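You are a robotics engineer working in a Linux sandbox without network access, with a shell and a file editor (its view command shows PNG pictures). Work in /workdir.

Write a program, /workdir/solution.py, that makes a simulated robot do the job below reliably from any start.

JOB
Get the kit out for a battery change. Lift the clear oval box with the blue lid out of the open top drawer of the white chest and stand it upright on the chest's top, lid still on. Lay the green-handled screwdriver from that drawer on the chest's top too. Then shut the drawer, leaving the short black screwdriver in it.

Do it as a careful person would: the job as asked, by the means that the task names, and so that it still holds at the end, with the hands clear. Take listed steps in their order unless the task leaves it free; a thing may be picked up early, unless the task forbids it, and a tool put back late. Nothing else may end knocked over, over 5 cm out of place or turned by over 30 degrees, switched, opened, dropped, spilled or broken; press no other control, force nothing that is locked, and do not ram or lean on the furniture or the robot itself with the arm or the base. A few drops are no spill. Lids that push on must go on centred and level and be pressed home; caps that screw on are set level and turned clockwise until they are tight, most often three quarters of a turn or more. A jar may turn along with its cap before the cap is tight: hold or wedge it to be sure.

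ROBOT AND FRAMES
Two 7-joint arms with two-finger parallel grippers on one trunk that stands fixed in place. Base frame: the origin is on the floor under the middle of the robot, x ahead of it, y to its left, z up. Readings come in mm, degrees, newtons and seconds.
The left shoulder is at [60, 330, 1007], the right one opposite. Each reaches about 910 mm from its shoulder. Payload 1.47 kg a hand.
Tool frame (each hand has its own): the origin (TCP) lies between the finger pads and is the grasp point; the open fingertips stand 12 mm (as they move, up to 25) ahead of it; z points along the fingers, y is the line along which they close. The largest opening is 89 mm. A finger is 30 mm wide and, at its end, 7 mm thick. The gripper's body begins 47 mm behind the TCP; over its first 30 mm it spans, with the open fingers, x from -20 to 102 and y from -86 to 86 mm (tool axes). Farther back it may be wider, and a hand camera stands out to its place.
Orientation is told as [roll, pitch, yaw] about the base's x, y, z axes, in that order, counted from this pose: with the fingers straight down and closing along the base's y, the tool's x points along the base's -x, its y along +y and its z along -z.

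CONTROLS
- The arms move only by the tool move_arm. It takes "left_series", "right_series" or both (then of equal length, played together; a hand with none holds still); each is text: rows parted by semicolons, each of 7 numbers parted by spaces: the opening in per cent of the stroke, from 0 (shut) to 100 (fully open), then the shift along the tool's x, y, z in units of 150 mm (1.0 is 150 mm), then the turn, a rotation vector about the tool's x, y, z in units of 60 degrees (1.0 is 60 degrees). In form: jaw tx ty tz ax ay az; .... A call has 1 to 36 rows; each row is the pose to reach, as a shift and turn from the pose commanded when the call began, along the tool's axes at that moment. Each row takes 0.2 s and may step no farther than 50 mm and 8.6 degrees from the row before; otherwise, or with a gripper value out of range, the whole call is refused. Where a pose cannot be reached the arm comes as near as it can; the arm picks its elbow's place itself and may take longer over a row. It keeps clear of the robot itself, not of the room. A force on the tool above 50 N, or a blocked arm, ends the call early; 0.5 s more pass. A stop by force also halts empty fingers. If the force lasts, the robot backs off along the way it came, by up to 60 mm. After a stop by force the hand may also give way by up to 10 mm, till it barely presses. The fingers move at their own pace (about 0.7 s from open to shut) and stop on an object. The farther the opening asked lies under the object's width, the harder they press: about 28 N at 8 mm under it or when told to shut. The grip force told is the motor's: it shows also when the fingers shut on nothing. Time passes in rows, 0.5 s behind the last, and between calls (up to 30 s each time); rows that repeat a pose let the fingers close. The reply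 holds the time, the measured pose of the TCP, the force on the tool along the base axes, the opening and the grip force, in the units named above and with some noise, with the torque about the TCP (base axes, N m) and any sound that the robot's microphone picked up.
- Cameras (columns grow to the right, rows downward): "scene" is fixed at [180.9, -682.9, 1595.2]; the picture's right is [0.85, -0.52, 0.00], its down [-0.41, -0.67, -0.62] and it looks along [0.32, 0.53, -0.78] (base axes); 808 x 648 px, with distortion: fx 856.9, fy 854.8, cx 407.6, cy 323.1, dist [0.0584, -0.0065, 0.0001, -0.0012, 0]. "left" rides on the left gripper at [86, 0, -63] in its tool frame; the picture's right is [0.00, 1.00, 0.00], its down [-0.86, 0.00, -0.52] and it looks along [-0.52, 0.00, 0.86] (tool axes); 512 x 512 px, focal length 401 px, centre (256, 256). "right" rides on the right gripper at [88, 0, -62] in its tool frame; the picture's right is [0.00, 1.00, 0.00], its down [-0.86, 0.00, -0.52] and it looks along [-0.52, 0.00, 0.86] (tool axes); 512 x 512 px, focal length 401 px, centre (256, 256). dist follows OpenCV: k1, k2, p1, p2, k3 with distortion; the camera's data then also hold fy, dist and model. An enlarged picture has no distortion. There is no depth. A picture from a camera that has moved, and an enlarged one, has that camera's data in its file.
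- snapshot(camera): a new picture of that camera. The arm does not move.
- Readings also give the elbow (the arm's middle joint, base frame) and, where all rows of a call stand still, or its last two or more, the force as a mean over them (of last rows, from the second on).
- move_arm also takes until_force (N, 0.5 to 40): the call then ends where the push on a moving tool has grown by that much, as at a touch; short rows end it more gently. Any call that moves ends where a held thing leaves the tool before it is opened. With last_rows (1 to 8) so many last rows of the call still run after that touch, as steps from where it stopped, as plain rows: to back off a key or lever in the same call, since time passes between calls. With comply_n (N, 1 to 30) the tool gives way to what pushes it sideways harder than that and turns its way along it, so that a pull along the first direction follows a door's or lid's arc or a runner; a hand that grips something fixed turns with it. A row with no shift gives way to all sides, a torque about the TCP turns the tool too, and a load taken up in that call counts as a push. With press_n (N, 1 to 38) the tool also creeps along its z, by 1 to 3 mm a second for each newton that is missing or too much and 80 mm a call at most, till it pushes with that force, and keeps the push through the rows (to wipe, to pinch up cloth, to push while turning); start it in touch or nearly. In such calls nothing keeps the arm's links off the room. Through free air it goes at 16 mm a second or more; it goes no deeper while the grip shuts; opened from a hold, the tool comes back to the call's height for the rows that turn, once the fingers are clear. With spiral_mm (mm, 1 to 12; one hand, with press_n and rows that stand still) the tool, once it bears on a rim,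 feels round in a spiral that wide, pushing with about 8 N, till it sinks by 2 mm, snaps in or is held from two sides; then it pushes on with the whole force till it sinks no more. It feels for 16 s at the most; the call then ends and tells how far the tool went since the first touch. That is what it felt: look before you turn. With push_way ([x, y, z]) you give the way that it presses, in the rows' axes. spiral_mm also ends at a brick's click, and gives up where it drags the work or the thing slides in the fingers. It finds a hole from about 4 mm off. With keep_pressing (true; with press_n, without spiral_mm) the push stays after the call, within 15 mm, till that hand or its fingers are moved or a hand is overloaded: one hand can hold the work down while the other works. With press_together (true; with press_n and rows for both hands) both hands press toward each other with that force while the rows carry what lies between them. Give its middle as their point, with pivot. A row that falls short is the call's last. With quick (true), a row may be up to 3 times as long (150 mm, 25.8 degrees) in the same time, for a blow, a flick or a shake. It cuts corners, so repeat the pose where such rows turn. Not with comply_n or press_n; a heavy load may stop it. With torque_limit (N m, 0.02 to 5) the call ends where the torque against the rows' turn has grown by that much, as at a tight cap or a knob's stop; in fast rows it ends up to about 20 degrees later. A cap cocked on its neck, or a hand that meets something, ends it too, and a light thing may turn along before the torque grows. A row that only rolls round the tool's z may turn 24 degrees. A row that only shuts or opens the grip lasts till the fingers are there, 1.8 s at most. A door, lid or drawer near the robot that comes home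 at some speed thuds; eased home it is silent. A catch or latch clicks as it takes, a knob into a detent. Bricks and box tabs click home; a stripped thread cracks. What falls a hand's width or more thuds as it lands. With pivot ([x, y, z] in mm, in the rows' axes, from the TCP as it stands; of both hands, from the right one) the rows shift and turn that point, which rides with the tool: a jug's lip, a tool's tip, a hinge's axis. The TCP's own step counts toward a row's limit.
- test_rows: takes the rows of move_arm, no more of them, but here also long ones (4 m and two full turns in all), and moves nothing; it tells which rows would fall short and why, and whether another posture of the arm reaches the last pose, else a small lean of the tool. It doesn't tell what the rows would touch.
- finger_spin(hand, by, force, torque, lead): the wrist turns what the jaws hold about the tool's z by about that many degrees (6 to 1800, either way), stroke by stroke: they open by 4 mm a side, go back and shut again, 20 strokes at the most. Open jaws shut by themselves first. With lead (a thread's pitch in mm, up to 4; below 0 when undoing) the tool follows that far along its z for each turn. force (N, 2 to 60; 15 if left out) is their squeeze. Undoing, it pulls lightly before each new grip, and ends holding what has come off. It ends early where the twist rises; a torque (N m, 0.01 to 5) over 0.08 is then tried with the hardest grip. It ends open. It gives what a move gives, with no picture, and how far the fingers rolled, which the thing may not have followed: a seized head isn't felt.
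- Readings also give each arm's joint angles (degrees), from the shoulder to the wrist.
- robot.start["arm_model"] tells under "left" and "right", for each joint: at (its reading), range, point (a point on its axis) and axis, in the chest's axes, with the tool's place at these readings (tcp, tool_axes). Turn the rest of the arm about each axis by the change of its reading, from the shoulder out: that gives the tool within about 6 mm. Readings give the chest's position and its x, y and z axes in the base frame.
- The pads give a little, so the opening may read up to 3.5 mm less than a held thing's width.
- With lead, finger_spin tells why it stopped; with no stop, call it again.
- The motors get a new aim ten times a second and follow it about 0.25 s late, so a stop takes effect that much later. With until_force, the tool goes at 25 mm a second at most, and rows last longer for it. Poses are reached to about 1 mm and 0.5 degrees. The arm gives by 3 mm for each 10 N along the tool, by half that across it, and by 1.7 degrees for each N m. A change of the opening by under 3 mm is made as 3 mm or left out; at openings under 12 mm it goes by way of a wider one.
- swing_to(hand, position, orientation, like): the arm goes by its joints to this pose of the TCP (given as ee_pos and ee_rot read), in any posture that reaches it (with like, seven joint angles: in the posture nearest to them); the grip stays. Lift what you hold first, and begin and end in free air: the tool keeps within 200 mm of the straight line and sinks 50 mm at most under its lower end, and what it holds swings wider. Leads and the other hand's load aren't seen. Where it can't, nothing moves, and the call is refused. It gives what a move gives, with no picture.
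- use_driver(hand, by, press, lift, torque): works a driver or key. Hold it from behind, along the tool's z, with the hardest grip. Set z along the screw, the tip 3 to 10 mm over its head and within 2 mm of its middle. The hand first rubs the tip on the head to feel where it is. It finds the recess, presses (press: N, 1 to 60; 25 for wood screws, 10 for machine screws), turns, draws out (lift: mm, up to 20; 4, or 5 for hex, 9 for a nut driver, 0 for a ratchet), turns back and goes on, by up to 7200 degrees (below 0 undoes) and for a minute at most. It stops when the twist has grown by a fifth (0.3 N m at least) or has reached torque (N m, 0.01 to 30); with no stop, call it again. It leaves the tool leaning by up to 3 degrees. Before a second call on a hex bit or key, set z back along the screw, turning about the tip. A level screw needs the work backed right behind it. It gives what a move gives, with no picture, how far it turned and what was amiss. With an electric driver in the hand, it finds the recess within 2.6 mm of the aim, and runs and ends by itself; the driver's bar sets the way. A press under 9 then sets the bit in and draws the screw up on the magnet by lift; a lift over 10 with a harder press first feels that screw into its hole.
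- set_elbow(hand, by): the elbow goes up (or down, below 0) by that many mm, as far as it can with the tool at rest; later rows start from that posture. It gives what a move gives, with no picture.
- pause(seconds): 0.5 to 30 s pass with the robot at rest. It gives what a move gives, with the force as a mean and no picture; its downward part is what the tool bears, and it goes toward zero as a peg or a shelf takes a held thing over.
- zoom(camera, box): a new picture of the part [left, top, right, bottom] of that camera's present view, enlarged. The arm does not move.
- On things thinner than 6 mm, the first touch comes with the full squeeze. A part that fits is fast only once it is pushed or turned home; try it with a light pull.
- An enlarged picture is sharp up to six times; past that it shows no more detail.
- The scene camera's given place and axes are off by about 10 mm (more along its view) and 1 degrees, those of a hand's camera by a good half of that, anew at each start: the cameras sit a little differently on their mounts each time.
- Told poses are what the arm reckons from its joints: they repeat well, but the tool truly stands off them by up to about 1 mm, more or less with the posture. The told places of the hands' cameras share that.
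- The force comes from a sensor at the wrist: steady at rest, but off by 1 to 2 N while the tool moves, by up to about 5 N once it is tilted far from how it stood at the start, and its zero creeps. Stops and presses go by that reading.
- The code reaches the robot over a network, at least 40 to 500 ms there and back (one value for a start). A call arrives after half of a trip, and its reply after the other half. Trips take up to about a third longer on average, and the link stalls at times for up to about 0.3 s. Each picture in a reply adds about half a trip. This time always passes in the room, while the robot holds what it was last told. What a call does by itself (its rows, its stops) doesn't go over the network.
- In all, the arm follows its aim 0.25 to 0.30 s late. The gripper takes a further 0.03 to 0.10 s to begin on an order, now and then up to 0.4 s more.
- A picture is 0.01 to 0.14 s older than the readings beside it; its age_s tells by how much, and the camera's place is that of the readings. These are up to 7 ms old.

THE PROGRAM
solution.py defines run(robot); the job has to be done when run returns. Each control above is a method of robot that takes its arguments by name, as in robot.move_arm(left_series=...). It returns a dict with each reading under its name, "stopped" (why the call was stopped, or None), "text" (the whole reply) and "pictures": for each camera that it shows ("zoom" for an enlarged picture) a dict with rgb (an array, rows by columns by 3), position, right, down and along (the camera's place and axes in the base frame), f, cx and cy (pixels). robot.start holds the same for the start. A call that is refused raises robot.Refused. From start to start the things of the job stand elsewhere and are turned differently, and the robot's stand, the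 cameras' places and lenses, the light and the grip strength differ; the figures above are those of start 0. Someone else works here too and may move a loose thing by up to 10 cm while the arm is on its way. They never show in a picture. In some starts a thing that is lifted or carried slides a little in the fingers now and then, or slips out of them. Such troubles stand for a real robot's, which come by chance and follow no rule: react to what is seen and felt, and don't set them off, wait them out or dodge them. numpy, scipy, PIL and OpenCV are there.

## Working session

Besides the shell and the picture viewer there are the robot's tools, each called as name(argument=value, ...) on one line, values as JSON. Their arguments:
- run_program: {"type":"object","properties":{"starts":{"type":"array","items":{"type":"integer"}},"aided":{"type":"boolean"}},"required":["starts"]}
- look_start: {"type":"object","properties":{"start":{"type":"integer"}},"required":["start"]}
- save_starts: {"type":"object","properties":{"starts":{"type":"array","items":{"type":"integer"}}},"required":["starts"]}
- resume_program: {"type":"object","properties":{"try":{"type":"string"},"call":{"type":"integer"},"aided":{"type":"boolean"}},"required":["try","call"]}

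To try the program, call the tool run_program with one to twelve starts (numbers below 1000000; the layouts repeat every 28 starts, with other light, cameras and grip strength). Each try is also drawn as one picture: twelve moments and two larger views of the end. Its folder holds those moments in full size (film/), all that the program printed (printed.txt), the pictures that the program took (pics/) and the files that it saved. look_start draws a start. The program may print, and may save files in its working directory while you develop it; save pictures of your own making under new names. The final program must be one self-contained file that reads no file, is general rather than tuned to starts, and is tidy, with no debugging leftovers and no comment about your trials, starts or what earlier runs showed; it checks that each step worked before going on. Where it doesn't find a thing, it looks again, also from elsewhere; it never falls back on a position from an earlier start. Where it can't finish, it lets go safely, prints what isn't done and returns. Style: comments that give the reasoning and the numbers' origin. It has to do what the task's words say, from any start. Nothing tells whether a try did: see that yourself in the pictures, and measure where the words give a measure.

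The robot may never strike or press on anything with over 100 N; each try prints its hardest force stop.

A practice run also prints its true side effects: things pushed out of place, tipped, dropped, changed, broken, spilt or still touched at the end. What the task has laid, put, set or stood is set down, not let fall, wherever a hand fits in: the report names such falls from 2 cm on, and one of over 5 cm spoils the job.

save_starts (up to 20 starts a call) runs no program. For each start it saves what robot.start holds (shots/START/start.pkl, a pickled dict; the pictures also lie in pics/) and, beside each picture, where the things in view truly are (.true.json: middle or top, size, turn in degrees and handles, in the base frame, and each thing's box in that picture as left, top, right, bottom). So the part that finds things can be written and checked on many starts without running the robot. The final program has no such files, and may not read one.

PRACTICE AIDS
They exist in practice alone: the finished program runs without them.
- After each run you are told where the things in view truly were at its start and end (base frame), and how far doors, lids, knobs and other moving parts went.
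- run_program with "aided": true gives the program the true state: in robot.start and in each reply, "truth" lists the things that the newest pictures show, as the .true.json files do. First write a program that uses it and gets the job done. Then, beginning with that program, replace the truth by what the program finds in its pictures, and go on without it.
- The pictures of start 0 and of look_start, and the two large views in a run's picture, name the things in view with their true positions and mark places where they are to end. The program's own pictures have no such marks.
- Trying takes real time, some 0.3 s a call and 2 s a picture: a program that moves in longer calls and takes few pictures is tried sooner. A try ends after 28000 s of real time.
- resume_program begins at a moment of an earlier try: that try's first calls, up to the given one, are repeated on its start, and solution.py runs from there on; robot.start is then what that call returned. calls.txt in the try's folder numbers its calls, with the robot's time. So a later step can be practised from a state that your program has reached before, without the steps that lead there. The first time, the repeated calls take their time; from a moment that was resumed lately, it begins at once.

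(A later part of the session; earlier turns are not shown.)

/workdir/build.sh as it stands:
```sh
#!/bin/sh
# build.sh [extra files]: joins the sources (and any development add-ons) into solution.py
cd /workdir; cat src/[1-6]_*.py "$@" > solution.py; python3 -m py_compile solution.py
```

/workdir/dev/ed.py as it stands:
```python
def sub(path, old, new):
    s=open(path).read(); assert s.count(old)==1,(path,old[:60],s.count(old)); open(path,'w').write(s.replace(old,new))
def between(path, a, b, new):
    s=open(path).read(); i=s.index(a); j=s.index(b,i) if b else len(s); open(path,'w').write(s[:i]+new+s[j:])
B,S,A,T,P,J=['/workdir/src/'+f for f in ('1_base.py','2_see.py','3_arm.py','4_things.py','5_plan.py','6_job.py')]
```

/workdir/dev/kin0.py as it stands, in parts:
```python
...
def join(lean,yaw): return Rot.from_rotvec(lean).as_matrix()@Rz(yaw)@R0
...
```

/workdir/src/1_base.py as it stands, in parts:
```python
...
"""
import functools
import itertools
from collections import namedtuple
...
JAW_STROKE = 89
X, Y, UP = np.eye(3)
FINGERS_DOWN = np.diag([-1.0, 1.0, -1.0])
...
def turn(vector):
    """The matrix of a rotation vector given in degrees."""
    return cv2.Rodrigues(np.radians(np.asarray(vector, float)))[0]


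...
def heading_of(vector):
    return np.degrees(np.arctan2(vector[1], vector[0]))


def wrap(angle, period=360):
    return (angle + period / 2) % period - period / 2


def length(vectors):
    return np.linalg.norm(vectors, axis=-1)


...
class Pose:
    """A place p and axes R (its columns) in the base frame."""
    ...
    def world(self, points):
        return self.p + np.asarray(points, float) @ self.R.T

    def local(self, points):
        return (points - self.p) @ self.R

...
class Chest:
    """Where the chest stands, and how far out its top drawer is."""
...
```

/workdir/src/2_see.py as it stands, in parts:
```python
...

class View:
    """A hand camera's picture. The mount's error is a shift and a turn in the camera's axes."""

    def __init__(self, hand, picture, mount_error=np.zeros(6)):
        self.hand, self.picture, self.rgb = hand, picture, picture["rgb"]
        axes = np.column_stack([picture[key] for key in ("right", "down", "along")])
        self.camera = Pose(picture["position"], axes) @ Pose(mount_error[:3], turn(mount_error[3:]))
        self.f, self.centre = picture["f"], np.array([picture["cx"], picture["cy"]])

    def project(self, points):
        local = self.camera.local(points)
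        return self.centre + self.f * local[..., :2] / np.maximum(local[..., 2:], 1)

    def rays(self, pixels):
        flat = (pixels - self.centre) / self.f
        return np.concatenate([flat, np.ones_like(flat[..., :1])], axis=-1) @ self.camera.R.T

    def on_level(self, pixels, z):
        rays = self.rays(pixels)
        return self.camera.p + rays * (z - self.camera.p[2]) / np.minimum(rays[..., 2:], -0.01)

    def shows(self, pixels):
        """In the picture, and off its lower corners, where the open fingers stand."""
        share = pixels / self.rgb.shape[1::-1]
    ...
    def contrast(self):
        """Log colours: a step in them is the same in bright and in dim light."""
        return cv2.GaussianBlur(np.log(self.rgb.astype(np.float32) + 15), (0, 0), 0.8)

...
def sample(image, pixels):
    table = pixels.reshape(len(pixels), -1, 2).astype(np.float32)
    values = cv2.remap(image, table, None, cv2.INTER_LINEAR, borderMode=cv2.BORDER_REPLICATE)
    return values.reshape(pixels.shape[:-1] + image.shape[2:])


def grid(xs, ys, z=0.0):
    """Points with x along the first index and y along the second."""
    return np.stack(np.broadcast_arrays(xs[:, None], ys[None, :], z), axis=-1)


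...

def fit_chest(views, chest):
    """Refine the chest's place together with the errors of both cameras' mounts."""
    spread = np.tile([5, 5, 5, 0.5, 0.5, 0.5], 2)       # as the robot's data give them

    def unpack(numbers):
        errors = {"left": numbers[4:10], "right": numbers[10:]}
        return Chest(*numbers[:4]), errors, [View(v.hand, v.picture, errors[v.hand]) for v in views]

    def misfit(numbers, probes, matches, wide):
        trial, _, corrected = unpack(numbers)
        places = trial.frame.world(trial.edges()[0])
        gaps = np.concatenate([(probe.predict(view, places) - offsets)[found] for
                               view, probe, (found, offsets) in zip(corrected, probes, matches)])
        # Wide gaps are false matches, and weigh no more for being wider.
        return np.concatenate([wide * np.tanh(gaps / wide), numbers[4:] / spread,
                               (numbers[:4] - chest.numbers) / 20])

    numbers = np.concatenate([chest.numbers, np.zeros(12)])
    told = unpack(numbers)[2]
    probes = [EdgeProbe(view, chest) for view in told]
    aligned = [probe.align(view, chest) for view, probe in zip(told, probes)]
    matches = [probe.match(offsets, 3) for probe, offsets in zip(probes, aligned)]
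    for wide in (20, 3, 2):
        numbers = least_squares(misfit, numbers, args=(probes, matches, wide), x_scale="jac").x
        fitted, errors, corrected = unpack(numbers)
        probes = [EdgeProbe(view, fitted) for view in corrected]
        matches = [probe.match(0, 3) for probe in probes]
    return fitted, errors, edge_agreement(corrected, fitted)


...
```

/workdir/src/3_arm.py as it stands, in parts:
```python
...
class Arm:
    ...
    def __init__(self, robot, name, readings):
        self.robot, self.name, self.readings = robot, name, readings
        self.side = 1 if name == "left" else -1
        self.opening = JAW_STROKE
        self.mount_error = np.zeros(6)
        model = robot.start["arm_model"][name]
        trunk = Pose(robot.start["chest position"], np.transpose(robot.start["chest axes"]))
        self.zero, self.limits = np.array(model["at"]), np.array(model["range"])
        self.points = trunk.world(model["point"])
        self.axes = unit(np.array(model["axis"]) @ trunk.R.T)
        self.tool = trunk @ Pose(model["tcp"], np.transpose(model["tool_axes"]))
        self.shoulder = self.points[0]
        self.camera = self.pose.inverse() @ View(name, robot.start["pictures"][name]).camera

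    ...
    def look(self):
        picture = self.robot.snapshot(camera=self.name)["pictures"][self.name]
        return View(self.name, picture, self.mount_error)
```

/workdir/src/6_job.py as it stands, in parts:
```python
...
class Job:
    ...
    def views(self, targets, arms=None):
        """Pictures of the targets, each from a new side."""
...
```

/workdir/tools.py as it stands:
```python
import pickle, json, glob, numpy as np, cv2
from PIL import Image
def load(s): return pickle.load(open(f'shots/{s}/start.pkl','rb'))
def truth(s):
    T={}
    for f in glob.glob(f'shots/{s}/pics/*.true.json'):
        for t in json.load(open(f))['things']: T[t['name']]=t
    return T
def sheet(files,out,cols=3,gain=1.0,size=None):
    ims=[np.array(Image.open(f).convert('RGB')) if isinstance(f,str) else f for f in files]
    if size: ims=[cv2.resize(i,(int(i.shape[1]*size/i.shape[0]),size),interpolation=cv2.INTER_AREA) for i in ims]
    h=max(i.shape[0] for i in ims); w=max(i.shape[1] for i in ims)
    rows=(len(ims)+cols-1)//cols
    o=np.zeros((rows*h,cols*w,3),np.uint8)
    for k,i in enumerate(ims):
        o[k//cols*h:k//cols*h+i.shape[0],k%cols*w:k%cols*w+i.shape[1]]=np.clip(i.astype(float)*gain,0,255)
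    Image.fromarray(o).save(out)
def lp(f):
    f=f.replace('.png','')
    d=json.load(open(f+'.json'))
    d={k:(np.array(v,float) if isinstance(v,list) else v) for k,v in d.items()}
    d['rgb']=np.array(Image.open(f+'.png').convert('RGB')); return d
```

run_program(starts=[9,10,11,12,13,14,15,28,29,30,31,32], aided=true)

```text
start 9: the program ran to its end; ended at 191 s after 63 calls; force stops 0; side effects: none; picture: runs/009_start9/film.png
truly, at the start (base frame, mm): oval box middle [598.0, 103.0, 474.0], turned -35.0 degrees; drawer chest top top [765.0, -211.0, 603.0], turned -135.0 degrees; cross-head screwdriver middle [496.0, -20.0, 434.0], turned -73.0 degrees; top drawer middle [522.0, 33.0, 464.0], slid to 300.0 (shut 0.0, open 300.0); drawer lock middle [572.0, 252.0, 561.0], turned to -0.0 degrees (shut 0.0, open 90.0); blue box lid middle [598.0, 103.0, 521.0], turned -35.0 degrees; stubby flat screwdriver middle [568.0, -153.0, 434.0], turned -43.0 degrees
truly, at the end (base frame, mm): oval box middle [787.0, -152.0, 652.0], turned -45.0 degrees; cross-head screwdriver middle [681.0, -299.0, 612.0], turned -45.0 degrees; top drawer middle [734.0, -179.0, 464.0], slid to -0.0 (shut 0.0, open 300.0)
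truly, parts that move: top drawer slides from 0 (shut) to 300 (open) mm: 300 at the start, -0 to 300 on the way, -0 at the end; drawer lock turns from 0 (shut) to 90 (open) degrees: -0 at the start, -0 to -0 on the way, -0 at the end; locking bar slides from 0 (shut) to 4 (open) mm: -0 at the start, -0 to -0 on the way, -0 at the end; middle drawer slides from 0 (shut) to 300 (open) mm: 0 at the start, 0 to 0 on the way, 0 at the end

start 10: the program ran to its end; ended at 196 s after 61 calls; force stops 0; side effects: none; picture: runs/009_start10/film.png
truly, at the start (base frame, mm): oval box middle [477.0, 132.0, 474.0], turned 129.0 degrees; drawer chest top top [694.0, -140.0, 603.0], turned -135.0 degrees; cross-head screwdriver middle [358.0, 23.0, 434.0], turned -33.0 degrees; top drawer middle [451.0, 104.0, 464.0], slid to 300.0 (shut 0.0, open 300.0); drawer lock middle [501.0, 323.0, 561.0], turned to -0.0 degrees (shut 0.0, open 90.0); blue box lid middle [477.0, 132.0, 521.0], turned 129.0 degrees
truly, at the end (base frame, mm): oval box middle [730.0, -65.0, 652.0], turned 120.0 degrees; drawer chest top top [694.0, -140.0, 603.0], turned -135.0 degrees; cross-head screwdriver middle [621.0, -216.0, 612.0], turned -31.0 degrees; top drawer middle [663.0, -108.0, 464.0], slid to -0.0 (shut 0.0, open 300.0)
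truly, parts that move: top drawer slides from 0 (shut) to 300 (open) mm: 300 at the start, -0 to 300 on the way, -0 at the end; drawer lock turns from 0 (shut) to 90 (open) degrees: -0 at the start, -0 to -0 on the way, -0 at the end; locking bar slides from 0 (shut) to 4 (open) mm: -0 at the start, -0 to -0 on the way, -0 at the end; middle drawer slides from 0 (shut) to 300 (open) mm: 0 at the start, 0 to 0 on the way, 0 at the end

start 11: the program ran to its end; ended at 188 s after 64 calls; force stops 0; side effects: none; picture: runs/009_start11/film.png
truly, at the start (base frame, mm): oval box middle [560.0, 229.0, 474.0], turned -59.0 degrees; drawer chest top top [729.0, -105.0, 603.0], turned -135.0 degrees; cross-head screwdriver middle [449.0, 92.0, 434.0], turned -87.0 degrees; top drawer middle [486.0, 139.0, 464.0], slid to 300.0 (shut 0.0, open 300.0); drawer lock middle [536.0, 358.0, 561.0], turned to -0.0 degrees (shut 0.0, open 90.0); blue box lid middle [560.0, 229.0, 521.0], turned -59.0 degrees
truly, at the end (base frame, mm): oval box middle [738.0, -27.0, 652.0], turned -120.0 degrees; drawer chest top top [729.0, -105.0, 603.0], turned -135.0 degrees; cross-head screwdriver middle [644.0, -192.0, 612.0], turned -46.0 degrees; top drawer middle [698.0, -73.0, 464.0], slid to -0.0 (shut 0.0, open 300.0)
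truly, parts that move: top drawer slides from 0 (shut) to 300 (open) mm: 300 at the start, -0 to 300 on the way, -0 at the end; drawer lock turns from 0 (shut) to 90 (open) degrees: -0 at the start, -0 to -0 on the way, -0 at the end; middle drawer slides from 0 (shut) to 300 (open) mm: 0 at the start, 0 to 0 on the way, 0 at the end; locking bar slides from 0 (shut) to 4 (open) mm: -0 at the start, -0 to -0 on the way, -0 at the end

start 12: the program ran to its end; ended at 203 s after 64 calls; force stops 0; side effects: none; picture: runs/009_start12/film.png
truly, at the start (base frame, mm): oval box middle [581.0, 137.0, 474.0], turned -22.0 degrees; drawer chest top top [694.0, -140.0, 603.0], turned -135.0 degrees; cross-head screwdriver middle [392.0, 34.0, 434.0], turned -43.0 degrees; top drawer middle [451.0, 104.0, 464.0], slid to 300.0 (shut 0.0, open 300.0); drawer lock middle [501.0, 323.0, 561.0], turned to -0.0 degrees (shut 0.0, open 90.0); blue box lid middle [581.0, 137.0, 521.0], turned -22.0 degrees; stubby flat screwdriver middle [502.0, -78.0, 434.0], turned -43.0 degrees
truly, at the end (base frame, mm): oval box middle [741.0, -67.0, 652.0], turned -29.0 degrees; drawer chest top top [694.0, -140.0, 603.0], turned -135.0 degrees; cross-head screwdriver middle [615.0, -227.0, 612.0], turned -44.0 degrees; top drawer middle [663.0, -108.0, 464.0], slid to -0.0 (shut 0.0, open 300.0)
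truly, parts that move: top drawer slides from 0 (shut) to 300 (open) mm: 300 at the start, -0 to 300 on the way, -0 at the end; drawer lock turns from 0 (shut) to 90 (open) degrees: -0 at the start, -0 to -0 on the way, -0 at the end; locking bar slides from 0 (shut) to 4 (open) mm: -0 at the start, -0 to -0 on the way, -0 at the end; middle drawer slides from 0 (shut) to 300 (open) mm: 0 at the start, 0 to 0 on the way, 0 at the end

start 13: the program ran to its end; ended at 187 s after 64 calls; force stops 0; side effects: none; picture: runs/009_start13/film.png
truly, at the start (base frame, mm): oval box middle [558.0, 131.0, 474.0], turned -165.0 degrees; drawer chest top top [729.0, -176.0, 603.0], turned -135.0 degrees; cross-head screwdriver middle [429.0, -57.0, 434.0], turned 127.0 degrees; top drawer middle [486.0, 68.0, 464.0], slid to 300.0 (shut 0.0, open 300.0); drawer lock middle [536.0, 288.0, 561.0], turned to -0.0 degrees (shut 0.0, open 90.0); blue box lid middle [558.0, 131.0, 521.0], turned -165.0 degrees; zinc-carbon battery middle [527.0, 110.0, 435.0], turned -157.0 degrees
truly, at the end (base frame, mm): oval box middle [725.0, -108.0, 652.0], turned -165.0 degrees; drawer chest top top [729.0, -176.0, 603.0], turned -135.0 degrees; cross-head screwdriver middle [595.0, -265.0, 612.0], turned 134.0 degrees; top drawer middle [698.0, -144.0, 464.0], slid to -0.0 (shut 0.0, open 300.0)
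truly, parts that move: top drawer slides from 0 (shut) to 300 (open) mm: 300 at the start, -0 to 300 on the way, -0 at the end; drawer lock turns from 0 (shut) to 90 (open) degrees: -0 at the start, -0 to -0 on the way, -0 at the end; locking bar slides from 0 (shut) to 4 (open) mm: -0 at the start, -0 to -0 on the way, -0 at the end; middle drawer slides from 0 (shut) to 300 (open) mm: 0 at the start, 0 to 0 on the way, 0 at the end

start 14: the program ran to its end; ended at 199 s after 64 calls; force stops 0; side effects: none; picture: runs/009_start14/film.png
truly, at the start (base frame, mm): oval box middle [547.0, 168.0, 474.0], turned -36.0 degrees; drawer chest top top [694.0, -140.0, 603.0], turned -135.0 degrees; cross-head screwdriver middle [498.0, 50.0, 434.0], turned -25.0 degrees; top drawer middle [451.0, 104.0, 464.0], slid to 300.0 (shut 0.0, open 300.0); drawer lock middle [501.0, 323.0, 561.0], turned to -0.0 degrees (shut 0.0, open 90.0); blue box lid middle [547.0, 168.0, 521.0], turned -36.0 degrees; zinc-carbon battery middle [514.0, 173.0, 435.0], turned -33.0 degrees; zinc-carbon battery middle [583.0, 157.0, 435.0], turned -28.0 degrees; stubby flat screwdriver middle [502.0, -78.0, 434.0], turned -43.0 degrees
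truly, at the end (base frame, mm): oval box middle [735.0, -69.0, 652.0], turned -30.0 degrees; drawer chest top top [694.0, -140.0, 603.0], turned -135.0 degrees; cross-head screwdriver middle [614.0, -216.0, 612.0], turned -30.0 degrees; top drawer middle [663.0, -108.0, 464.0], slid to -0.0 (shut 0.0, open 300.0)
truly, parts that move: top drawer slides from 0 (shut) to 300 (open) mm: 300 at the start, -0 to 300 on the way, -0 at the end; drawer lock turns from 0 (shut) to 90 (open) degrees: -0 at the start, -0 to -0 on the way, -0 at the end; middle drawer slides from 0 (shut) to 300 (open) mm: 0 at the start, 0 to 0 on the way, 0 at the end

start 15: the program ran to its end; ended at 201 s after 65 calls; force stops 0; side effects: none; picture: runs/009_start15/film.png
truly, at the start (base frame, mm): oval box middle [650.0, 130.0, 474.0], turned -75.0 degrees; drawer chest top top [800.0, -176.0, 603.0], turned -135.0 degrees; cross-head screwdriver middle [485.0, 4.0, 434.0], turned -45.0 degrees; top drawer middle [557.0, 68.0, 464.0], slid to 300.0 (shut 0.0, open 300.0); drawer lock middle [607.0, 288.0, 561.0], turned to -0.0 degrees (shut 0.0, open 90.0); blue box lid middle [650.0, 130.0, 521.0], turned -75.0 degrees; stubby flat screwdriver middle [551.0, -170.0, 434.0], turned -43.0 degrees
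truly, at the end (base frame, mm): oval box middle [686.0, -146.0, 652.0], turned -135.0 degrees; drawer chest top top [800.0, -176.0, 603.0], turned -135.0 degrees; cross-head screwdriver middle [780.0, -264.0, 612.0], turned 15.0 degrees; top drawer middle [769.0, -144.0, 464.0], slid to -0.0 (shut 0.0, open 300.0); blue box lid middle [686.0, -146.0, 699.0], turned -135.0 degrees; zinc-carbon battery middle [639.0, -156.0, 613.0], turned -127.0 degrees
truly, parts that move: top drawer slides from 0 (shut) to 300 (open) mm: 300 at the start, -0 to 300 on the way, -0 at the end; drawer lock turns from 0 (shut) to 90 (open) degrees: -0 at the start, -0 to -0 on the way, -0 at the end; locking bar slides from 0 (shut) to 4 (open) mm: -0 at the start, -0 to -0 on the way, -0 at the end

start 28: the program ran to its end; ended at 194 s after 61 calls; force stops 0; side effects: none; picture: runs/009_start28/film.png
truly, at the start (base frame, mm): oval box middle [573.0, 96.0, 474.0], turned 160.0 degrees; drawer chest top top [694.0, -140.0, 603.0], turned -135.0 degrees; cross-head screwdriver middle [393.0, 36.0, 434.0], turned 100.0 degrees; top drawer middle [451.0, 104.0, 464.0], slid to 300.0 (shut 0.0, open 300.0); drawer lock middle [501.0, 323.0, 561.0], turned to -0.0 degrees (shut 0.0, open 90.0); blue box lid middle [573.0, 96.0, 521.0], turned 160.0 degrees; stubby flat screwdriver middle [446.0, -134.0, 434.0], turned -43.0 degrees
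truly, at the end (base frame, mm): oval box middle [702.0, -61.0, 652.0], turned -150.0 degrees; drawer chest top top [694.0, -140.0, 603.0], turned -135.0 degrees; cross-head screwdriver middle [583.0, -208.0, 612.0], turned 120.0 degrees; top drawer middle [663.0, -108.0, 464.0], slid to -0.0 (shut 0.0, open 300.0)
truly, parts that move: top drawer slides from 0 (shut) to 300 (open) mm: 300 at the start, -0 to 300 on the way, -0 at the end; drawer lock turns from 0 (shut) to 90 (open) degrees: -0 at the start, -0 to -0 on the way, -0 at the end; locking bar slides from 0 (shut) to 4 (open) mm: -0 at the start, -0 to -0 on the way, -0 at the end; middle drawer slides from 0 (shut) to 300 (open) mm: 0 at the start, 0 to 0 on the way, 0 at the end

start 29: the program ran to its end; ended at 199 s after 64 calls; force stops 0; side effects: none; picture: runs/009_start29/film.png
truly, at the start (base frame, mm): oval box middle [547.0, 109.0, 474.0], turned -117.0 degrees; drawer chest top top [729.0, -176.0, 603.0], turned -135.0 degrees; cross-head screwdriver middle [435.0, -2.0, 434.0], turned 137.0 degrees; top drawer middle [486.0, 68.0, 464.0], slid to 300.0 (shut 0.0, open 300.0); drawer lock middle [536.0, 287.0, 561.0], turned to -0.0 degrees (shut 0.0, open 90.0); blue box lid middle [547.0, 109.0, 521.0], turned -117.0 degrees; zinc-carbon battery middle [542.0, 72.0, 435.0], turned -109.0 degrees; stubby flat screwdriver middle [529.0, -121.0, 434.0], turned -43.0 degrees
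truly, at the end (base frame, mm): oval box middle [738.0, -95.0, 652.0], turned -120.0 degrees; drawer chest top top [729.0, -176.0, 603.0], turned -135.0 degrees; cross-head screwdriver middle [636.0, -250.0, 612.0], turned 135.0 degrees; top drawer middle [698.0, -144.0, 464.0], slid to -0.0 (shut 0.0, open 300.0)
truly, parts that move: top drawer slides from 0 (shut) to 300 (open) mm: 300 at the start, -0 to 300 on the way, -0 at the end; drawer lock turns from 0 (shut) to 90 (open) degrees: -0 at the start, -0 to -0 on the way, -0 at the end; middle drawer slides from 0 (shut) to 300 (open) mm: 0 at the start, 0 to 0 on the way, 0 at the end

start 30: the program ran to its end; ended at 218 s after 65 calls; force stops 0; side effects: none; picture: runs/009_start30/film.png
truly, at the start (base frame, mm): oval box middle [648.0, 125.0, 474.0], turned 113.0 degrees; drawer chest top top [765.0, -140.0, 603.0], turned -135.0 degrees; cross-head screwdriver middle [499.0, 10.0, 434.0], turned 39.0 degrees; top drawer middle [522.0, 104.0, 464.0], slid to 300.0 (shut 0.0, open 300.0); drawer lock middle [571.0, 323.0, 561.0], turned to -0.0 degrees (shut 0.0, open 90.0); blue box lid middle [648.0, 125.0, 521.0], turned 113.0 degrees; stubby flat screwdriver middle [570.0, -81.0, 434.0], turned -43.0 degrees; zinc-carbon battery middle [624.0, 153.0, 435.0], turned 121.0 degrees
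truly, at the end (base frame, mm): oval box middle [681.0, -139.0, 652.0], turned 45.0 degrees; cross-head screwdriver middle [782.0, -257.0, 612.0], turned 45.0 degrees; top drawer middle [734.0, -108.0, 464.0], slid to -0.0 (shut 0.0, open 300.0); blue box lid middle [681.0, -139.0, 699.0], turned 45.0 degrees
truly, parts that move: top drawer slides from 0 (shut) to 300 (open) mm: 300 at the start, -0 to 300 on the way, -0 at the end; drawer lock turns from 0 (shut) to 90 (open) degrees: -0 at the start, -0 to -0 on the way, -0 at the end; middle drawer slides from 0 (shut) to 300 (open) mm: 0 at the start, 0 to 0 on the way, 0 at the end; locking bar slides from 0 (shut) to 4 (open) mm: -0 at the start, -0 to -0 on the way, -0 at the end

start 31: the program ran to its end; ended at 193 s after 62 calls; force stops 0; side effects: none; picture: runs/009_start31/film.png
truly, at the start (base frame, mm): oval box middle [649.0, 129.0, 474.0], turned -36.0 degrees; drawer chest top top [800.0, -176.0, 603.0], turned -135.0 degrees; cross-head screwdriver middle [541.0, 64.0, 434.0], turned 112.0 degrees; top drawer middle [557.0, 68.0, 464.0], slid to 300.0 (shut 0.0, open 300.0); drawer lock middle [607.0, 288.0, 561.0], turned to -0.0 degrees (shut 0.0, open 90.0); blue box lid middle [649.0, 129.0, 521.0], turned -36.0 degrees
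truly, at the end (base frame, mm): oval box middle [688.0, -145.0, 652.0], turned -135.0 degrees; drawer chest top top [800.0, -176.0, 603.0], turned -135.0 degrees; cross-head screwdriver middle [818.0, -238.0, 612.0], turned 30.0 degrees; top drawer middle [769.0, -144.0, 464.0], slid to -0.0 (shut 0.0, open 300.0); blue box lid middle [688.0, -145.0, 699.0], turned -135.0 degrees; zinc-carbon battery middle [643.0, -156.0, 613.0], turned -126.0 degrees
truly, parts that move: top drawer slides from 0 (shut) to 300 (open) mm: 300 at the start, -0 to 300 on the way, -0 at the end; drawer lock turns from 0 (shut) to 90 (open) degrees: -0 at the start, -0 to -0 on the way, -0 at the end; locking bar slides from 0 (shut) to 4 (open) mm: -0 at the start, -0 to -0 on the way, -0 at the end; middle drawer slides from 0 (shut) to 300 (open) mm: 0 at the start, 0 to 0 on the way, 0 at the end

start 32: the program ran to its end; ended at 193 s after 64 calls; force stops 0; side effects: none; picture: runs/009_start32/film.png
truly, at the start (base frame, mm): oval box middle [581.0, 100.0, 474.0], turned -35.0 degrees; drawer chest top top [729.0, -176.0, 603.0], turned -135.0 degrees; cross-head screwdriver middle [405.0, -31.0, 434.0], turned 134.0 degrees; top drawer middle [486.0, 68.0, 464.0], slid to 300.0 (shut 0.0, open 300.0); drawer lock middle [536.0, 288.0, 561.0], turned to -0.0 degrees (shut 0.0, open 90.0); blue box lid middle [581.0, 100.0, 521.0], turned -35.0 degrees; stubby flat screwdriver middle [546.0, -105.0, 434.0], turned -43.0 degrees
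truly, at the end (base frame, mm): oval box middle [773.0, -97.0, 652.0], turned -31.0 degrees; drawer chest top top [729.0, -176.0, 603.0], turned -135.0 degrees; cross-head screwdriver middle [635.0, -248.0, 612.0], turned 135.0 degrees; top drawer middle [698.0, -144.0, 464.0], slid to -0.0 (shut 0.0, open 300.0)
truly, parts that move: top drawer slides from 0 (shut) to 300 (open) mm: 300 at the start, -0 to 300 on the way, -0 at the end; drawer lock turns from 0 (shut) to 90 (open) degrees: -0 at the start, -0 to -0 on the way, -0 at the end; locking bar slides from 0 (shut) to 4 (open) mm: -0 at the start, -0 to -0 on the way, -0 at the end; middle drawer slides from 0 (shut) to 300 (open) mm: 0 at the start, 0 to 0 on the way, 0 at the end
```

```bash
cd /workdir && cat > dev/tviews.py <<'E'
import sys,time,os; sys.path.insert(0,'.')
from tools import *
exec(''.join(open(f).read() for f in sorted(glob.glob('src/[1-6]_*.py'))))
np.set_printoptions(precision=1,suppress=True,linewidth=200)
def run_views(d):
    V=pickle.load(open(d+'/views.pkl','rb'))
    files=[f for f in sorted(glob.glob(d+'/pics/*.png')) if '/000_' not in f]
    for (h,n,p,t),f in zip(V,files):
        p=dict(p,rgb=np.array(Image.open(f).convert('RGB')))
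        yield f,n,h,p,{x['name']:x for x in t or []}
if __name__=='__main__':
  from collections import defaultdict
  E=defaultdict(list)
  for d in sys.argv[1:]:
    last={}
    for f,n,h,p,T in run_views(d):
        for k in ('blue box lid','cross-head screwdriver','stubby flat screwdriver'):
            if k in T:
                c=np.array(T[k]['centre'])
                if k in last and length(c-last[k])>3 and abs(c[2]-last[k][2])<50: print('MOVED',f,k,last[k],c)
                last[k]=c
        if p.get('mount') is None: continue
        v=View(h,p,p['mount']); ch=Chest(*p['chest'])
        for kind,name in ((Box,'blue box lid'),(Driver,'cross-head screwdriver')):
            s=kind.see(v,ch)
            if not s: continue
            if name not in T: print('FALSE?',f,kind.name,s.p); continue
            t=T[name]; tp=Pose(t['centre'],turn(UP*t['yaw']))@Pose(-46*X if kind is Driver else -96*UP,np.eye(3))
            e=np.append(tp.local(s.p),wrap(heading_of(s.R[:,0])-t['yaw'],kind.period))
            E[kind.name,'confirm' in p['who'],tp.p[2]>550].append(e)
            if np.abs(e).max()>6: print(f,kind.name,p['who'],e)
  for k,e in E.items(): e=np.array(e); print(k,len(e),'mean',e.mean(0),'sd',e.std(0),'max',np.abs(e).max(0))
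E
time python3 dev/tviews.py runs/009_*
```

```text
('the oval box', False, np.False_) 12 mean [-0.  -0.7 -0.6  0.2] sd [1.5 1.2 1.3 0.4] max [3.2 2.7 3.1 0.8]
('the green screwdriver', False, np.False_) 27 mean [-0.2  0.1  0.  -0.1] sd [1.9 1.4 0.  0.6] max [4.1 3.  0.  1.4]
('the oval box', True, np.False_) 12 mean [-0.3  0.1  0.   0.1] sd [1.9 1.7 1.  0.5] max [4.6 4.2 3.1 0.9]
('the green screwdriver', True, np.False_) 18 mean [-1.3  0.4  0.  -0.1] sd [2.  1.8 0.  0.8] max [4.6 4.5 0.  2.4]
('the oval box', False, np.True_) 25 mean [ 0.2 -0.1 -1.6 -0. ] sd [1.4 1.5 0.5 0.4] max [2.7 3.6 2.7 0.8]
('the green screwdriver', False, np.True_) 12 mean [-0.6  0.7  0.   0.1] sd [1.1 1.7 0.  0.4] max [2.9 4.3 0.  0.9]
real	0m10.146s
user	0m9.770s
sys	0m0.581s
```

```bash
cd /workdir && cat > /tmp/f.py <<'E'
import sys; sys.path.insert(0,'.'); sys.path.insert(0,'dev')
from tviews import *
ims=[]
for d in ('runs/009_start9','runs/009_start12','runs/009_start31'):
    V=[x for x in run_views(d) if x[3].get('mount') is None]
    for h in ('left','right'):
        vs=[View(h,x[3]) for x in V if x[2]==h]
        comp=np.max([v.rgb.max(2) for v in vs],0)
        im=cv2.cvtColor(np.clip(np.log(comp+15.)*90-240,0,255).astype(np.uint8),cv2.COLOR_GRAY2RGB)
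        ims.append(im[280:])
    print({k:v for k,v in V[0][3].items() if k!='rgb'})
sheet(ims,'pics/a.png',2,size=348)
st=load(0)
class R: start=st
for a in Job(R).arms: print(a.camera.p, a.camera.R.round(3).tolist())
E
python3 /tmp/f.py
```

```text
{'position': array([270.2, 339.6, 962.7]), 'right': array([0.8, 0.6, 0. ]), 'down': array([ 0.5, -0.7,  0.5]), 'along': array([ 0.3, -0.4, -0.9]), 'f': 401.0, 'cx': 256.0, 'cy': 256.0, 'age_s': 0.037, 'who': 'g/survey/look', 'mount': None, 'chest': None}
{'position': array([271.6, 339.6, 963.2]), 'right': array([0.8, 0.6, 0. ]), 'down': array([ 0.5, -0.7,  0.5]), 'along': array([ 0.3, -0.4, -0.9]), 'f': 401.0, 'cx': 256.0, 'cy': 256.0, 'age_s': 0.017, 'who': 'g/survey/look', 'mount': None, 'chest': None}
{'position': array([271. , 342.4, 962.3]), 'right': array([ 0.8,  0.6, -0. ]), 'down': array([ 0.5, -0.7,  0.5]), 'along': array([ 0.3, -0.4, -0.9]), 'f': 401.0, 'cx': 256.0, 'cy': 256.0, 'age_s': 0.034, 'who': 'g/survey/look', 'mount': None, 'chest': None}
[ 84.4  -0.8 -62.7] [[-0.001, -0.857, -0.516], [1.0, 0.0, -0.002], [0.001, -0.516, 0.857]]
[ 86.9   0.5 -61.4] [[-0.002, -0.856, -0.517], [1.0, -0.001, -0.002], [0.001, -0.517, 0.856]]
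```

View /workdir/pics/a.png

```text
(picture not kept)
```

```bash
cd /workdir && python3 - <<'E'
import sys; sys.path.insert(0,'/workdir/dev')
from ed import *
sub(S,'''def fit_chest(views, chest):
    """Refine the chest's place together with the errors of both cameras' mounts."""
    spread = np.tile([5, 5, 5, 0.5, 0.5, 0.5], 2)       # as the robot's data give them
''','''def see_fingertips(views):
    """The open fingertips' far inner corners: their places in a hand's first view, and their pixels."""
    # The black fingers stay dark in all of a hand's pictures, while what is behind them changes.
    brightest = np.max([view.contrast().max(axis=2) for view in views], axis=0)
    view, span = views[0], np.arange(-70, 71.0)
    shifts = grid(span, span)[..., :2]
    places, pixels = [], []
    for side in (-1, 1):
        corner = np.array([-15, side * JAW_STROKE / 2, 12])
        edges = [corner + way * far for way in (X, -UP) for far in range(4, 25, 2)]
        inward = np.array([-2 * side, 0])
        score = sum(sample(brightest, pixel + shifts + inward) - sample(brightest, pixel + shifts - inward)
                    for pixel in view.project(view.tool.world(edges)))
        places.append(view.tool.world(corner))
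        pixels.append(view.project(places[-1]) + shifts.reshape(-1, 2)[score.argmax()])
    return np.array(places), np.array(pixels)


def fit_chest(views, chest):
    """Refine the chest's place together with the errors of both cameras' mounts.

    The chest far off and the fingertips close by tell a mount's turn from its shift.
    """
    spread = np.tile([6, 6, 9, 0.6, 0.6, 0.6], 2)       # as the robot's data give them
    hands = [[view for view in views if view.hand == hand] for hand in ("left", "right")]
    tips = [(views.index(own[0]), *see_fingertips(own)) for own in hands if len(own) > 1]
''')
sub(S,'''        return np.concatenate([wide * np.tanh(gaps / wide), numbers[4:] / spread,
                               (numbers[:4] - chest.numbers) / 20])
''','''        return np.concatenate([wide * np.tanh(gaps / wide), numbers[4:] / spread,
                               (numbers[:4] - chest.numbers) / 20,
                               *(FW*(corrected[i].project(at) - pixels).ravel() for i, at, pixels in tips)])
''')
sub(S,"[View(v.hand, v.picture, errors[v.hand]) for v in views]","[view.corrected(errors[view.hand]) for view in views]")
between(S,'class View:','    def project','''class View:
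    """A hand camera's picture, with the poses of that camera and of the tool."""

    def __init__(self, hand, picture, tool):
        self.hand, self.rgb, self.tool = hand, picture["rgb"], tool
        axes = np.column_stack([picture[key] for key in ("right", "down", "along")])
        self.camera = self.told_camera = Pose(picture["position"], axes)
        self.f, self.centre = picture["f"], np.array([picture["cx"], picture["cy"]])

    def corrected(self, mount_error):
        """The same, with the camera shifted and turned along and about its own axes."""
        view = copy.copy(self)
        view.camera = self.told_camera @ Pose(mount_error[:3], turn(mount_error[3:]))
        return view

''')
sub(B,'import functools\n','import copy\nimport functools\n')
sub(A,'''View(name, robot.start["pictures"][name]).camera''','''View(name, robot.start["pictures"][name], self.pose).camera''')
sub(A,'View(self.name, picture, self.mount_error)','View(self.name, picture, self.pose).corrected(self.mount_error)')
W='/workdir/dev/wrap.py'
E
cat runs/009_start9/pics/000_left.json; echo; head -c 600 runs/009_start9/printed.txt; ls runs/009_start9/pics; head -8 runs/009_start9/log.txt
```

```text
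{"position": [519.8, 205.4, 903.2], "right": [-0.0022, 1.0, -0.002], "down": [0.8559, 0.0029, 0.517], "along": [0.517, -0.0005, -0.8559], "f": 401.0, "cx": 256.0, "cy": 256.0, "age_s": 0.032}
000_left.json
000_left.png
000_right.json
000_right.png
000_scene.json
000_scene.png
007_left.json
007_left.png
008_right.json
008_right.png
011_right.json
011_right.png
014_right.json
014_right.png
018_left.json
018_left.png
021_left.json
021_left.png
022_left.json
022_left.png
030_right.json
030_right.png
045_right.json
045_right.png
046_right.json
046_right.png
049_right.json
049_right.png
055_right.json
055_right.png
069_right.json
069_right.png
1 t 2.9 g/survey left [339.6, 190.1, 899.6] [-0.1, -0.2, 0.1] F [0.1, 0.1, 0.1] w 88.8 0.0 [  -9  -32   35  153   21   56 -171]  
2 t 9.9 g/survey/park/swing left [320.1, 269.8, 900.0] [0.1, 0.0, -55.0] F [-0.1, 0.0, 0.0] w 88.8 0.1 [ 12 -38   1 161   0  56 138]  
3 t 12.9 g/survey right [340.0, -189.9, 899.7] [0.0, -0.2, 0.0] F [0.1, -0.5, 0.2] w 88.8 0.1 [-102   39  131  152  -33   61 -126]  
4 t 19.5 g/survey/park/swing right [319.8, -270.2, 900.1] [0.1, 0.2, 54.8] F [0.1, -0.2, 0.1] w 88.8 0.1 [ 13 -38   0 161   0  57 138]  
5 g/survey/look left [('cross', [496.0, -20.0, 434.0], -73.0, 0)]
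6 g/survey/look right [('cross', [496.0, -20.0, 434.0], -73.0, 0)]
7 t 24.7 survey/views/swing/swing right [561.9, -19.4, 811.3] [0.0, 17.2, 125.5] F [0.0, -0.9, 0.8] w 88.8 0.0 [ 42  34  -6  97 -18  51 104]  
8 g/survey/views/look right [('cross', [496.0, -20.0, 434.0], -73.0, 0), ('blue ', [598.0, 103.0, 521.0], -35.0, 0)]
```

```bash
cd /workdir && cat > dev/tviews.py <<'E'
import sys,time,os,re,ast; sys.path.insert(0,'.')
from tools import *
FW=float(os.environ.get('FW',2))
exec(''.join(open(f).read() for f in sorted(glob.glob('src/[1-6]_*.py'))))
np.set_printoptions(precision=1,suppress=True,linewidth=200)
def run_views(d):
    V=pickle.load(open(d+'/views.pkl','rb'))
    files=[f for f in sorted(glob.glob(d+'/pics/*.png')) if '/000_' not in f]
    poses=[(int(m[1]),m[2],Pose(ast.literal_eval(m[3]),Rotation.from_euler('xyz',ast.literal_eval(m[4]),degrees=True).as_matrix()@FINGERS_DOWN))
           for m in re.finditer(r'^(\d+) t \S+ \S+ (left|right) (\[.*?\]) (\[.*?\])',open(d+'/log.txt').read(),re.M)]
    for (h,n,p,t),f in zip(V,files):
        p=dict(p,rgb=np.array(Image.open(f).convert('RGB')))
        yield f,View(h,p,[q for k,hh,q in poses if hh==h and k<n][-1]),p,{x['name']:x for x in t or []}
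if __name__=='__main__':
  from collections import defaultdict
  E=defaultdict(list)
  for d in sys.argv[1:]:
    last={}; R=list(run_views(d)); sv=[v for f,v,p,T in R if p['mount'] is None]
    C=[T['drawer chest top']['top'] for f,v,p,T in R if 'drawer chest top' in T][0]
    ch,err,ag=fit_chest(sv,Chest(*R[len(sv)][2]['chest']+np.array([4,-4,0.3,0])))
    E['chest'].append(np.append(ch.numbers-[*C[:2],135,300],ag*100))
    for h in err:
        own=[v for v in sv if v.hand==h]; at,px=see_fingertips(own); E['tips'].append((own[0].corrected(err[h]).project(at)-px).ravel()); E['mount'].append(err[h])
    for f,v,p,T in R:
        for k in ('blue box lid','cross-head screwdriver','stubby flat screwdriver'):
            if k in T:
                c=np.array(T[k]['centre'])
                if k in last and length(c-last[k])>3 and abs(c[2]-last[k][2])<50: print('MOVED',f,k,last[k],c)
                last[k]=c
        v=v.corrected(err[v.hand])
        for kind,name in ((Box,'blue box lid'),(Driver,'cross-head screwdriver')):
            s=kind.see(v,ch)
            if not s: continue
            if name not in T: print('FALSE?',f,kind.name,s.p); continue
            t=T[name]; tp=Pose(t['centre'],turn(UP*t['yaw']))@Pose(-46*X if kind is Driver else -96*UP,np.eye(3))
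            e=np.append(v.tool.R.T@(s.p-tp.p),wrap(heading_of(s.R[:,0])-t['yaw'],kind.period))
            E[kind.name,'confirm' in p['who'],bool(tp.p[2]>550)].append(e)
            if np.abs(e).max()>6: print(f,kind.name,p['who'],e)
  for k,e in E.items(): e=np.array(e); print(k,len(e),'mean',e.mean(0),'sd',e.std(0),'max',np.abs(e).max(0))
E
FW=0 python3 dev/tviews.py runs/009_* > /tmp/o0 & FW=2 python3 dev/tviews.py runs/009_* > /tmp/o2; wait; cat /tmp/o0; echo; cat /tmp/o2
```

```text
FALSE? runs/009_start11/pics/007_left.png the oval box [560.6 227.6 423.1]
FALSE? runs/009_start11/pics/008_right.png the oval box [558.7 228.5 425.9]
FALSE? runs/009_start12/pics/007_left.png the oval box [583.  135.7 421.6]
FALSE? runs/009_start12/pics/008_right.png the oval box [581.8 141.2 424.3]
FALSE? runs/009_start13/pics/007_left.png the oval box [559.  127.5 422.9]
FALSE? runs/009_start13/pics/008_right.png the oval box [558.1 133.1 424.2]
FALSE? runs/009_start14/pics/007_left.png the oval box [548.7 167.2 422.2]
FALSE? runs/009_start14/pics/008_right.png the oval box [548.7 172.2 424.6]
FALSE? runs/009_start15/pics/007_left.png the oval box [650.7 129.5 423. ]
FALSE? runs/009_start15/pics/008_right.png the oval box [649.8 133.4 422.6]
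FALSE? runs/009_start28/pics/007_left.png the oval box [575.   93.2 422.2]
FALSE? runs/009_start28/pics/008_right.png the oval box [573.4  97.5 423.9]
FALSE? runs/009_start29/pics/007_left.png the oval box [547.7 108.3 424.6]
FALSE? runs/009_start29/pics/008_right.png the oval box [546.2 109.  424.9]
FALSE? runs/009_start30/pics/007_left.png the oval box [652.3 126.3 421.3]
FALSE? runs/009_start30/pics/008_right.png the oval box [649.4 129.9 423.7]
FALSE? runs/009_start31/pics/007_left.png the oval box [651.6 129.3 422.3]
FALSE? runs/009_start31/pics/008_right.png the oval box [646.4 127.6 426.5]
FALSE? runs/009_start32/pics/007_left.png the oval box [580.2  98.3 422.8]
FALSE? runs/009_start32/pics/008_right.png the oval box [579.3 100.5 424.6]
FALSE? runs/009_start9/pics/007_left.png the oval box [602.1  99.8 421.6]
FALSE? runs/009_start9/pics/008_right.png the oval box [600.7 105.1 423.1]
chest 12 mean [-1.1  2.6  0.1 -1.4 95.2] sd [1.2 1.1 0.2 0.3 2.1] max [ 2.5  4.8  0.5  2.1 98.2]
tips 24 mean [ 4.6 -1.7  1.4 -2.6] sd [4.3 4.1 4.3 2.7] max [15.1  8.9  9.4  7.5]
mount 24 mean [-0.  -0.1  0.3 -0.   0.2 -0.1] sd [3.9 4.2 7.7 0.3 0.3 0.3] max [ 8.7  9.1 15.8  0.6  0.8  0.6]
('the oval box', False, False) 62 mean [-0.2 -0.   0.4  0.1] sd [1.6 1.3 1.3 0.5] max [4.6 3.4 3.3 1.5]
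('the green screwdriver', False, False) 90 mean [-0.5  0.1 -0.1 -0.2] sd [1.5 1.5 0.4 0.7] max [3.8 3.3 1.  2.5]
('the oval box', True, False) 12 mean [ 0.4 -1.1 -0.1  0.1] sd [1.9 1.3 1.  0.6] max [4.5 4.  3.1 0.9]
('the green screwdriver', True, False) 18 mean [-1.7 -1.2  0.  -0.1] sd [1.5 1.7 0.2 0.8] max [4.6 4.2 0.5 2.3]
('the oval box', False, True) 25 mean [-0.5 -0.5  1.6 -0. ] sd [1.4 1.2 0.5 0.4] max [2.7 3.3 2.7 0.8]
('the green screwdriver', False, True) 12 mean [-0.3 -0.9  0.1  0.1] sd [1.2 1.7 0.3 0.4] max [2.8 4.1 0.9 0.9]

FALSE? runs/009_start11/pics/007_left.png the oval box [560.9 227.5 422.5]
FALSE? runs/009_start11/pics/008_right.png the oval box [559.2 228.7 425.3]
FALSE? runs/009_start12/pics/007_left.png the oval box [582.8 134.6 423.9]
FALSE? runs/009_start12/pics/008_right.png the oval box [582.4 141.3 423.9]
FALSE? runs/009_start13/pics/007_left.png the oval box [558.8 127.4 421.9]
FALSE? runs/009_start13/pics/008_right.png the oval box [557.1 132.3 424.7]
FALSE? runs/009_start14/pics/007_left.png the oval box [548.7 167.1 421.7]
FALSE? runs/009_start14/pics/008_right.png the oval box [548.4 172.5 424.6]
FALSE? runs/009_start15/pics/007_left.png the oval box [649.6 130.6 423.4]
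FALSE? runs/009_start15/pics/008_right.png the oval box [649.5 134.1 422. ]
FALSE? runs/009_start28/pics/007_left.png the oval box [574.8  93.  423.4]
FALSE? runs/009_start28/pics/008_right.png the oval box [574.2  97.4 423.8]
FALSE? runs/009_start29/pics/007_left.png the oval box [547.9 107.8 424.4]
FALSE? runs/009_start29/pics/008_right.png the oval box [546.3 108.8 425.1]
FALSE? runs/009_start30/pics/007_left.png the oval box [652.3 127.2 420.9]
FALSE? runs/009_start30/pics/008_right.png the oval box [653.  131.5 423.2]
FALSE? runs/009_start31/pics/007_left.png the oval box [651.7 129.6 422.9]
FALSE? runs/009_start31/pics/008_right.png the oval box [648.  129.3 425.7]
FALSE? runs/009_start32/pics/007_left.png the oval box [580.   98.1 421.1]
FALSE? runs/009_start32/pics/008_right.png the oval box [578.4 100.4 424.6]
FALSE? runs/009_start9/pics/007_left.png the oval box [602.1  99.3 421.8]
FALSE? runs/009_start9/pics/008_right.png the oval box [599.6 103.6 423.8]
chest 12 mean [-1.2  2.7  0.1 -1.9 94.5] sd [0.9 1.5 0.1 0.3 2.9] max [ 2.7  5.1  0.3  2.7 98. ]
tips 24 mean [ 0.8  0.2 -0.7 -0.3] sd [0.8 1.  1.  0.7] max [2.3 2.4 2.8 1.6]
mount 24 mean [ 1.  -0.5  0.9 -0.1  0.1 -0.1] sd [3.7 4.5 8.  0.3 0.3 0.4] max [ 6.2  9.8 17.3  0.7  0.7  0.8]
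('the oval box', False, False) 62 mean [-0.3  0.3  0.8  0.2] sd [1.6 1.4 1.2 0.6] max [5.2 3.6 3.9 2. ]
('the green screwdriver', False, False) 90 mean [-0.6  0.2 -0.1 -0.2] sd [1.5 1.4 0.4 0.6] max [3.  3.4 0.9 2.4]
('the oval box', True, False) 12 mean [ 0.2 -0.5  0.5  0.1] sd [1.9 1.6 1.3 0.6] max [4.1 3.8 4.5 0.9]
('the green screwdriver', True, False) 18 mean [-1.5 -0.6  0.  -0.1] sd [1.3 1.7 0.2 0.7] max [3.6 2.7 0.5 1.8]
('the oval box', False, True) 25 mean [-0.7  0.1  2.  -0. ] sd [1.5 1.  0.6 0.4] max [2.9 2.  3.3 0.8]
('the green screwdriver', False, True) 12 mean [-0.3 -0.2  0.1  0. ] sd [1.2 1.3 0.3 0.4] max [3.  2.2 0.9 0.8]
```

```bash
cd /workdir && python3 - <<'E'
import sys; sys.path.insert(0,'/workdir/dev')
from ed import *
sub(S,"[-15, side * JAW_STROKE / 2, 12]","[-16, side * 45, 12]")
sub(S,"*(FW*(corrected[i].project(at) - pixels).ravel() for i, at, pixels in tips)])","*(2 * (corrected[i].project(at) - pixels).ravel() for i, at, pixels in tips)])")
sub('/workdir/dev/tviews.py',"if name not in T: print('FALSE?',f,kind.name,s.p); continue","if name not in T:\n                if 'survey' not in p['who']: print('FALSE?',f,kind.name,s.p)\n                continue")
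E
python3 dev/tviews.py runs/009_*; ./build.sh dev/wrap.py
```

```text
chest 12 mean [-1.1  2.6  0.1 -1.6 94.8] sd [0.9 1.5 0.1 0.3 2.5] max [ 2.7  5.   0.3  2.4 98. ]
tips 24 mean [ 0.3  0.3 -0.1 -0.1] sd [0.9 1.1 1.  0.8] max [1.9 2.6 1.9 1.5]
mount 24 mean [ 1.1  0.1  0.5 -0.   0.1 -0.1] sd [3.8 4.5 8.  0.3 0.3 0.4] max [ 6.3 10.7 16.9  0.6  0.7  0.8]
('the oval box', False, False) 62 mean [-0.3  0.3  0.5  0.2] sd [1.7 1.4 1.2 0.6] max [5.3 3.5 3.9 2. ]
('the green screwdriver', False, False) 90 mean [-0.5  0.2 -0.1 -0.2] sd [1.5 1.4 0.4 0.6] max [3.3 3.6 0.9 2.4]
('the oval box', True, False) 12 mean [ 0.1 -0.4  0.   0. ] sd [1.9 1.5 1.2 0.6] max [3.8 3.7 3.8 0.9]
('the green screwdriver', True, False) 18 mean [-2.  -0.5  0.  -0.1] sd [1.5 1.7 0.2 0.7] max [4.2 2.9 0.7 1.8]
('the oval box', False, True) 25 mean [-0.7  0.1  1.6 -0. ] sd [1.6 1.  0.5 0.4] max [3.2 2.1 2.5 0.7]
('the green screwdriver', False, True) 12 mean [-0.5 -0.2  0.1  0. ] sd [1.3 1.3 0.3 0.4] max [3.1 2.3 0.7 0.7]
```

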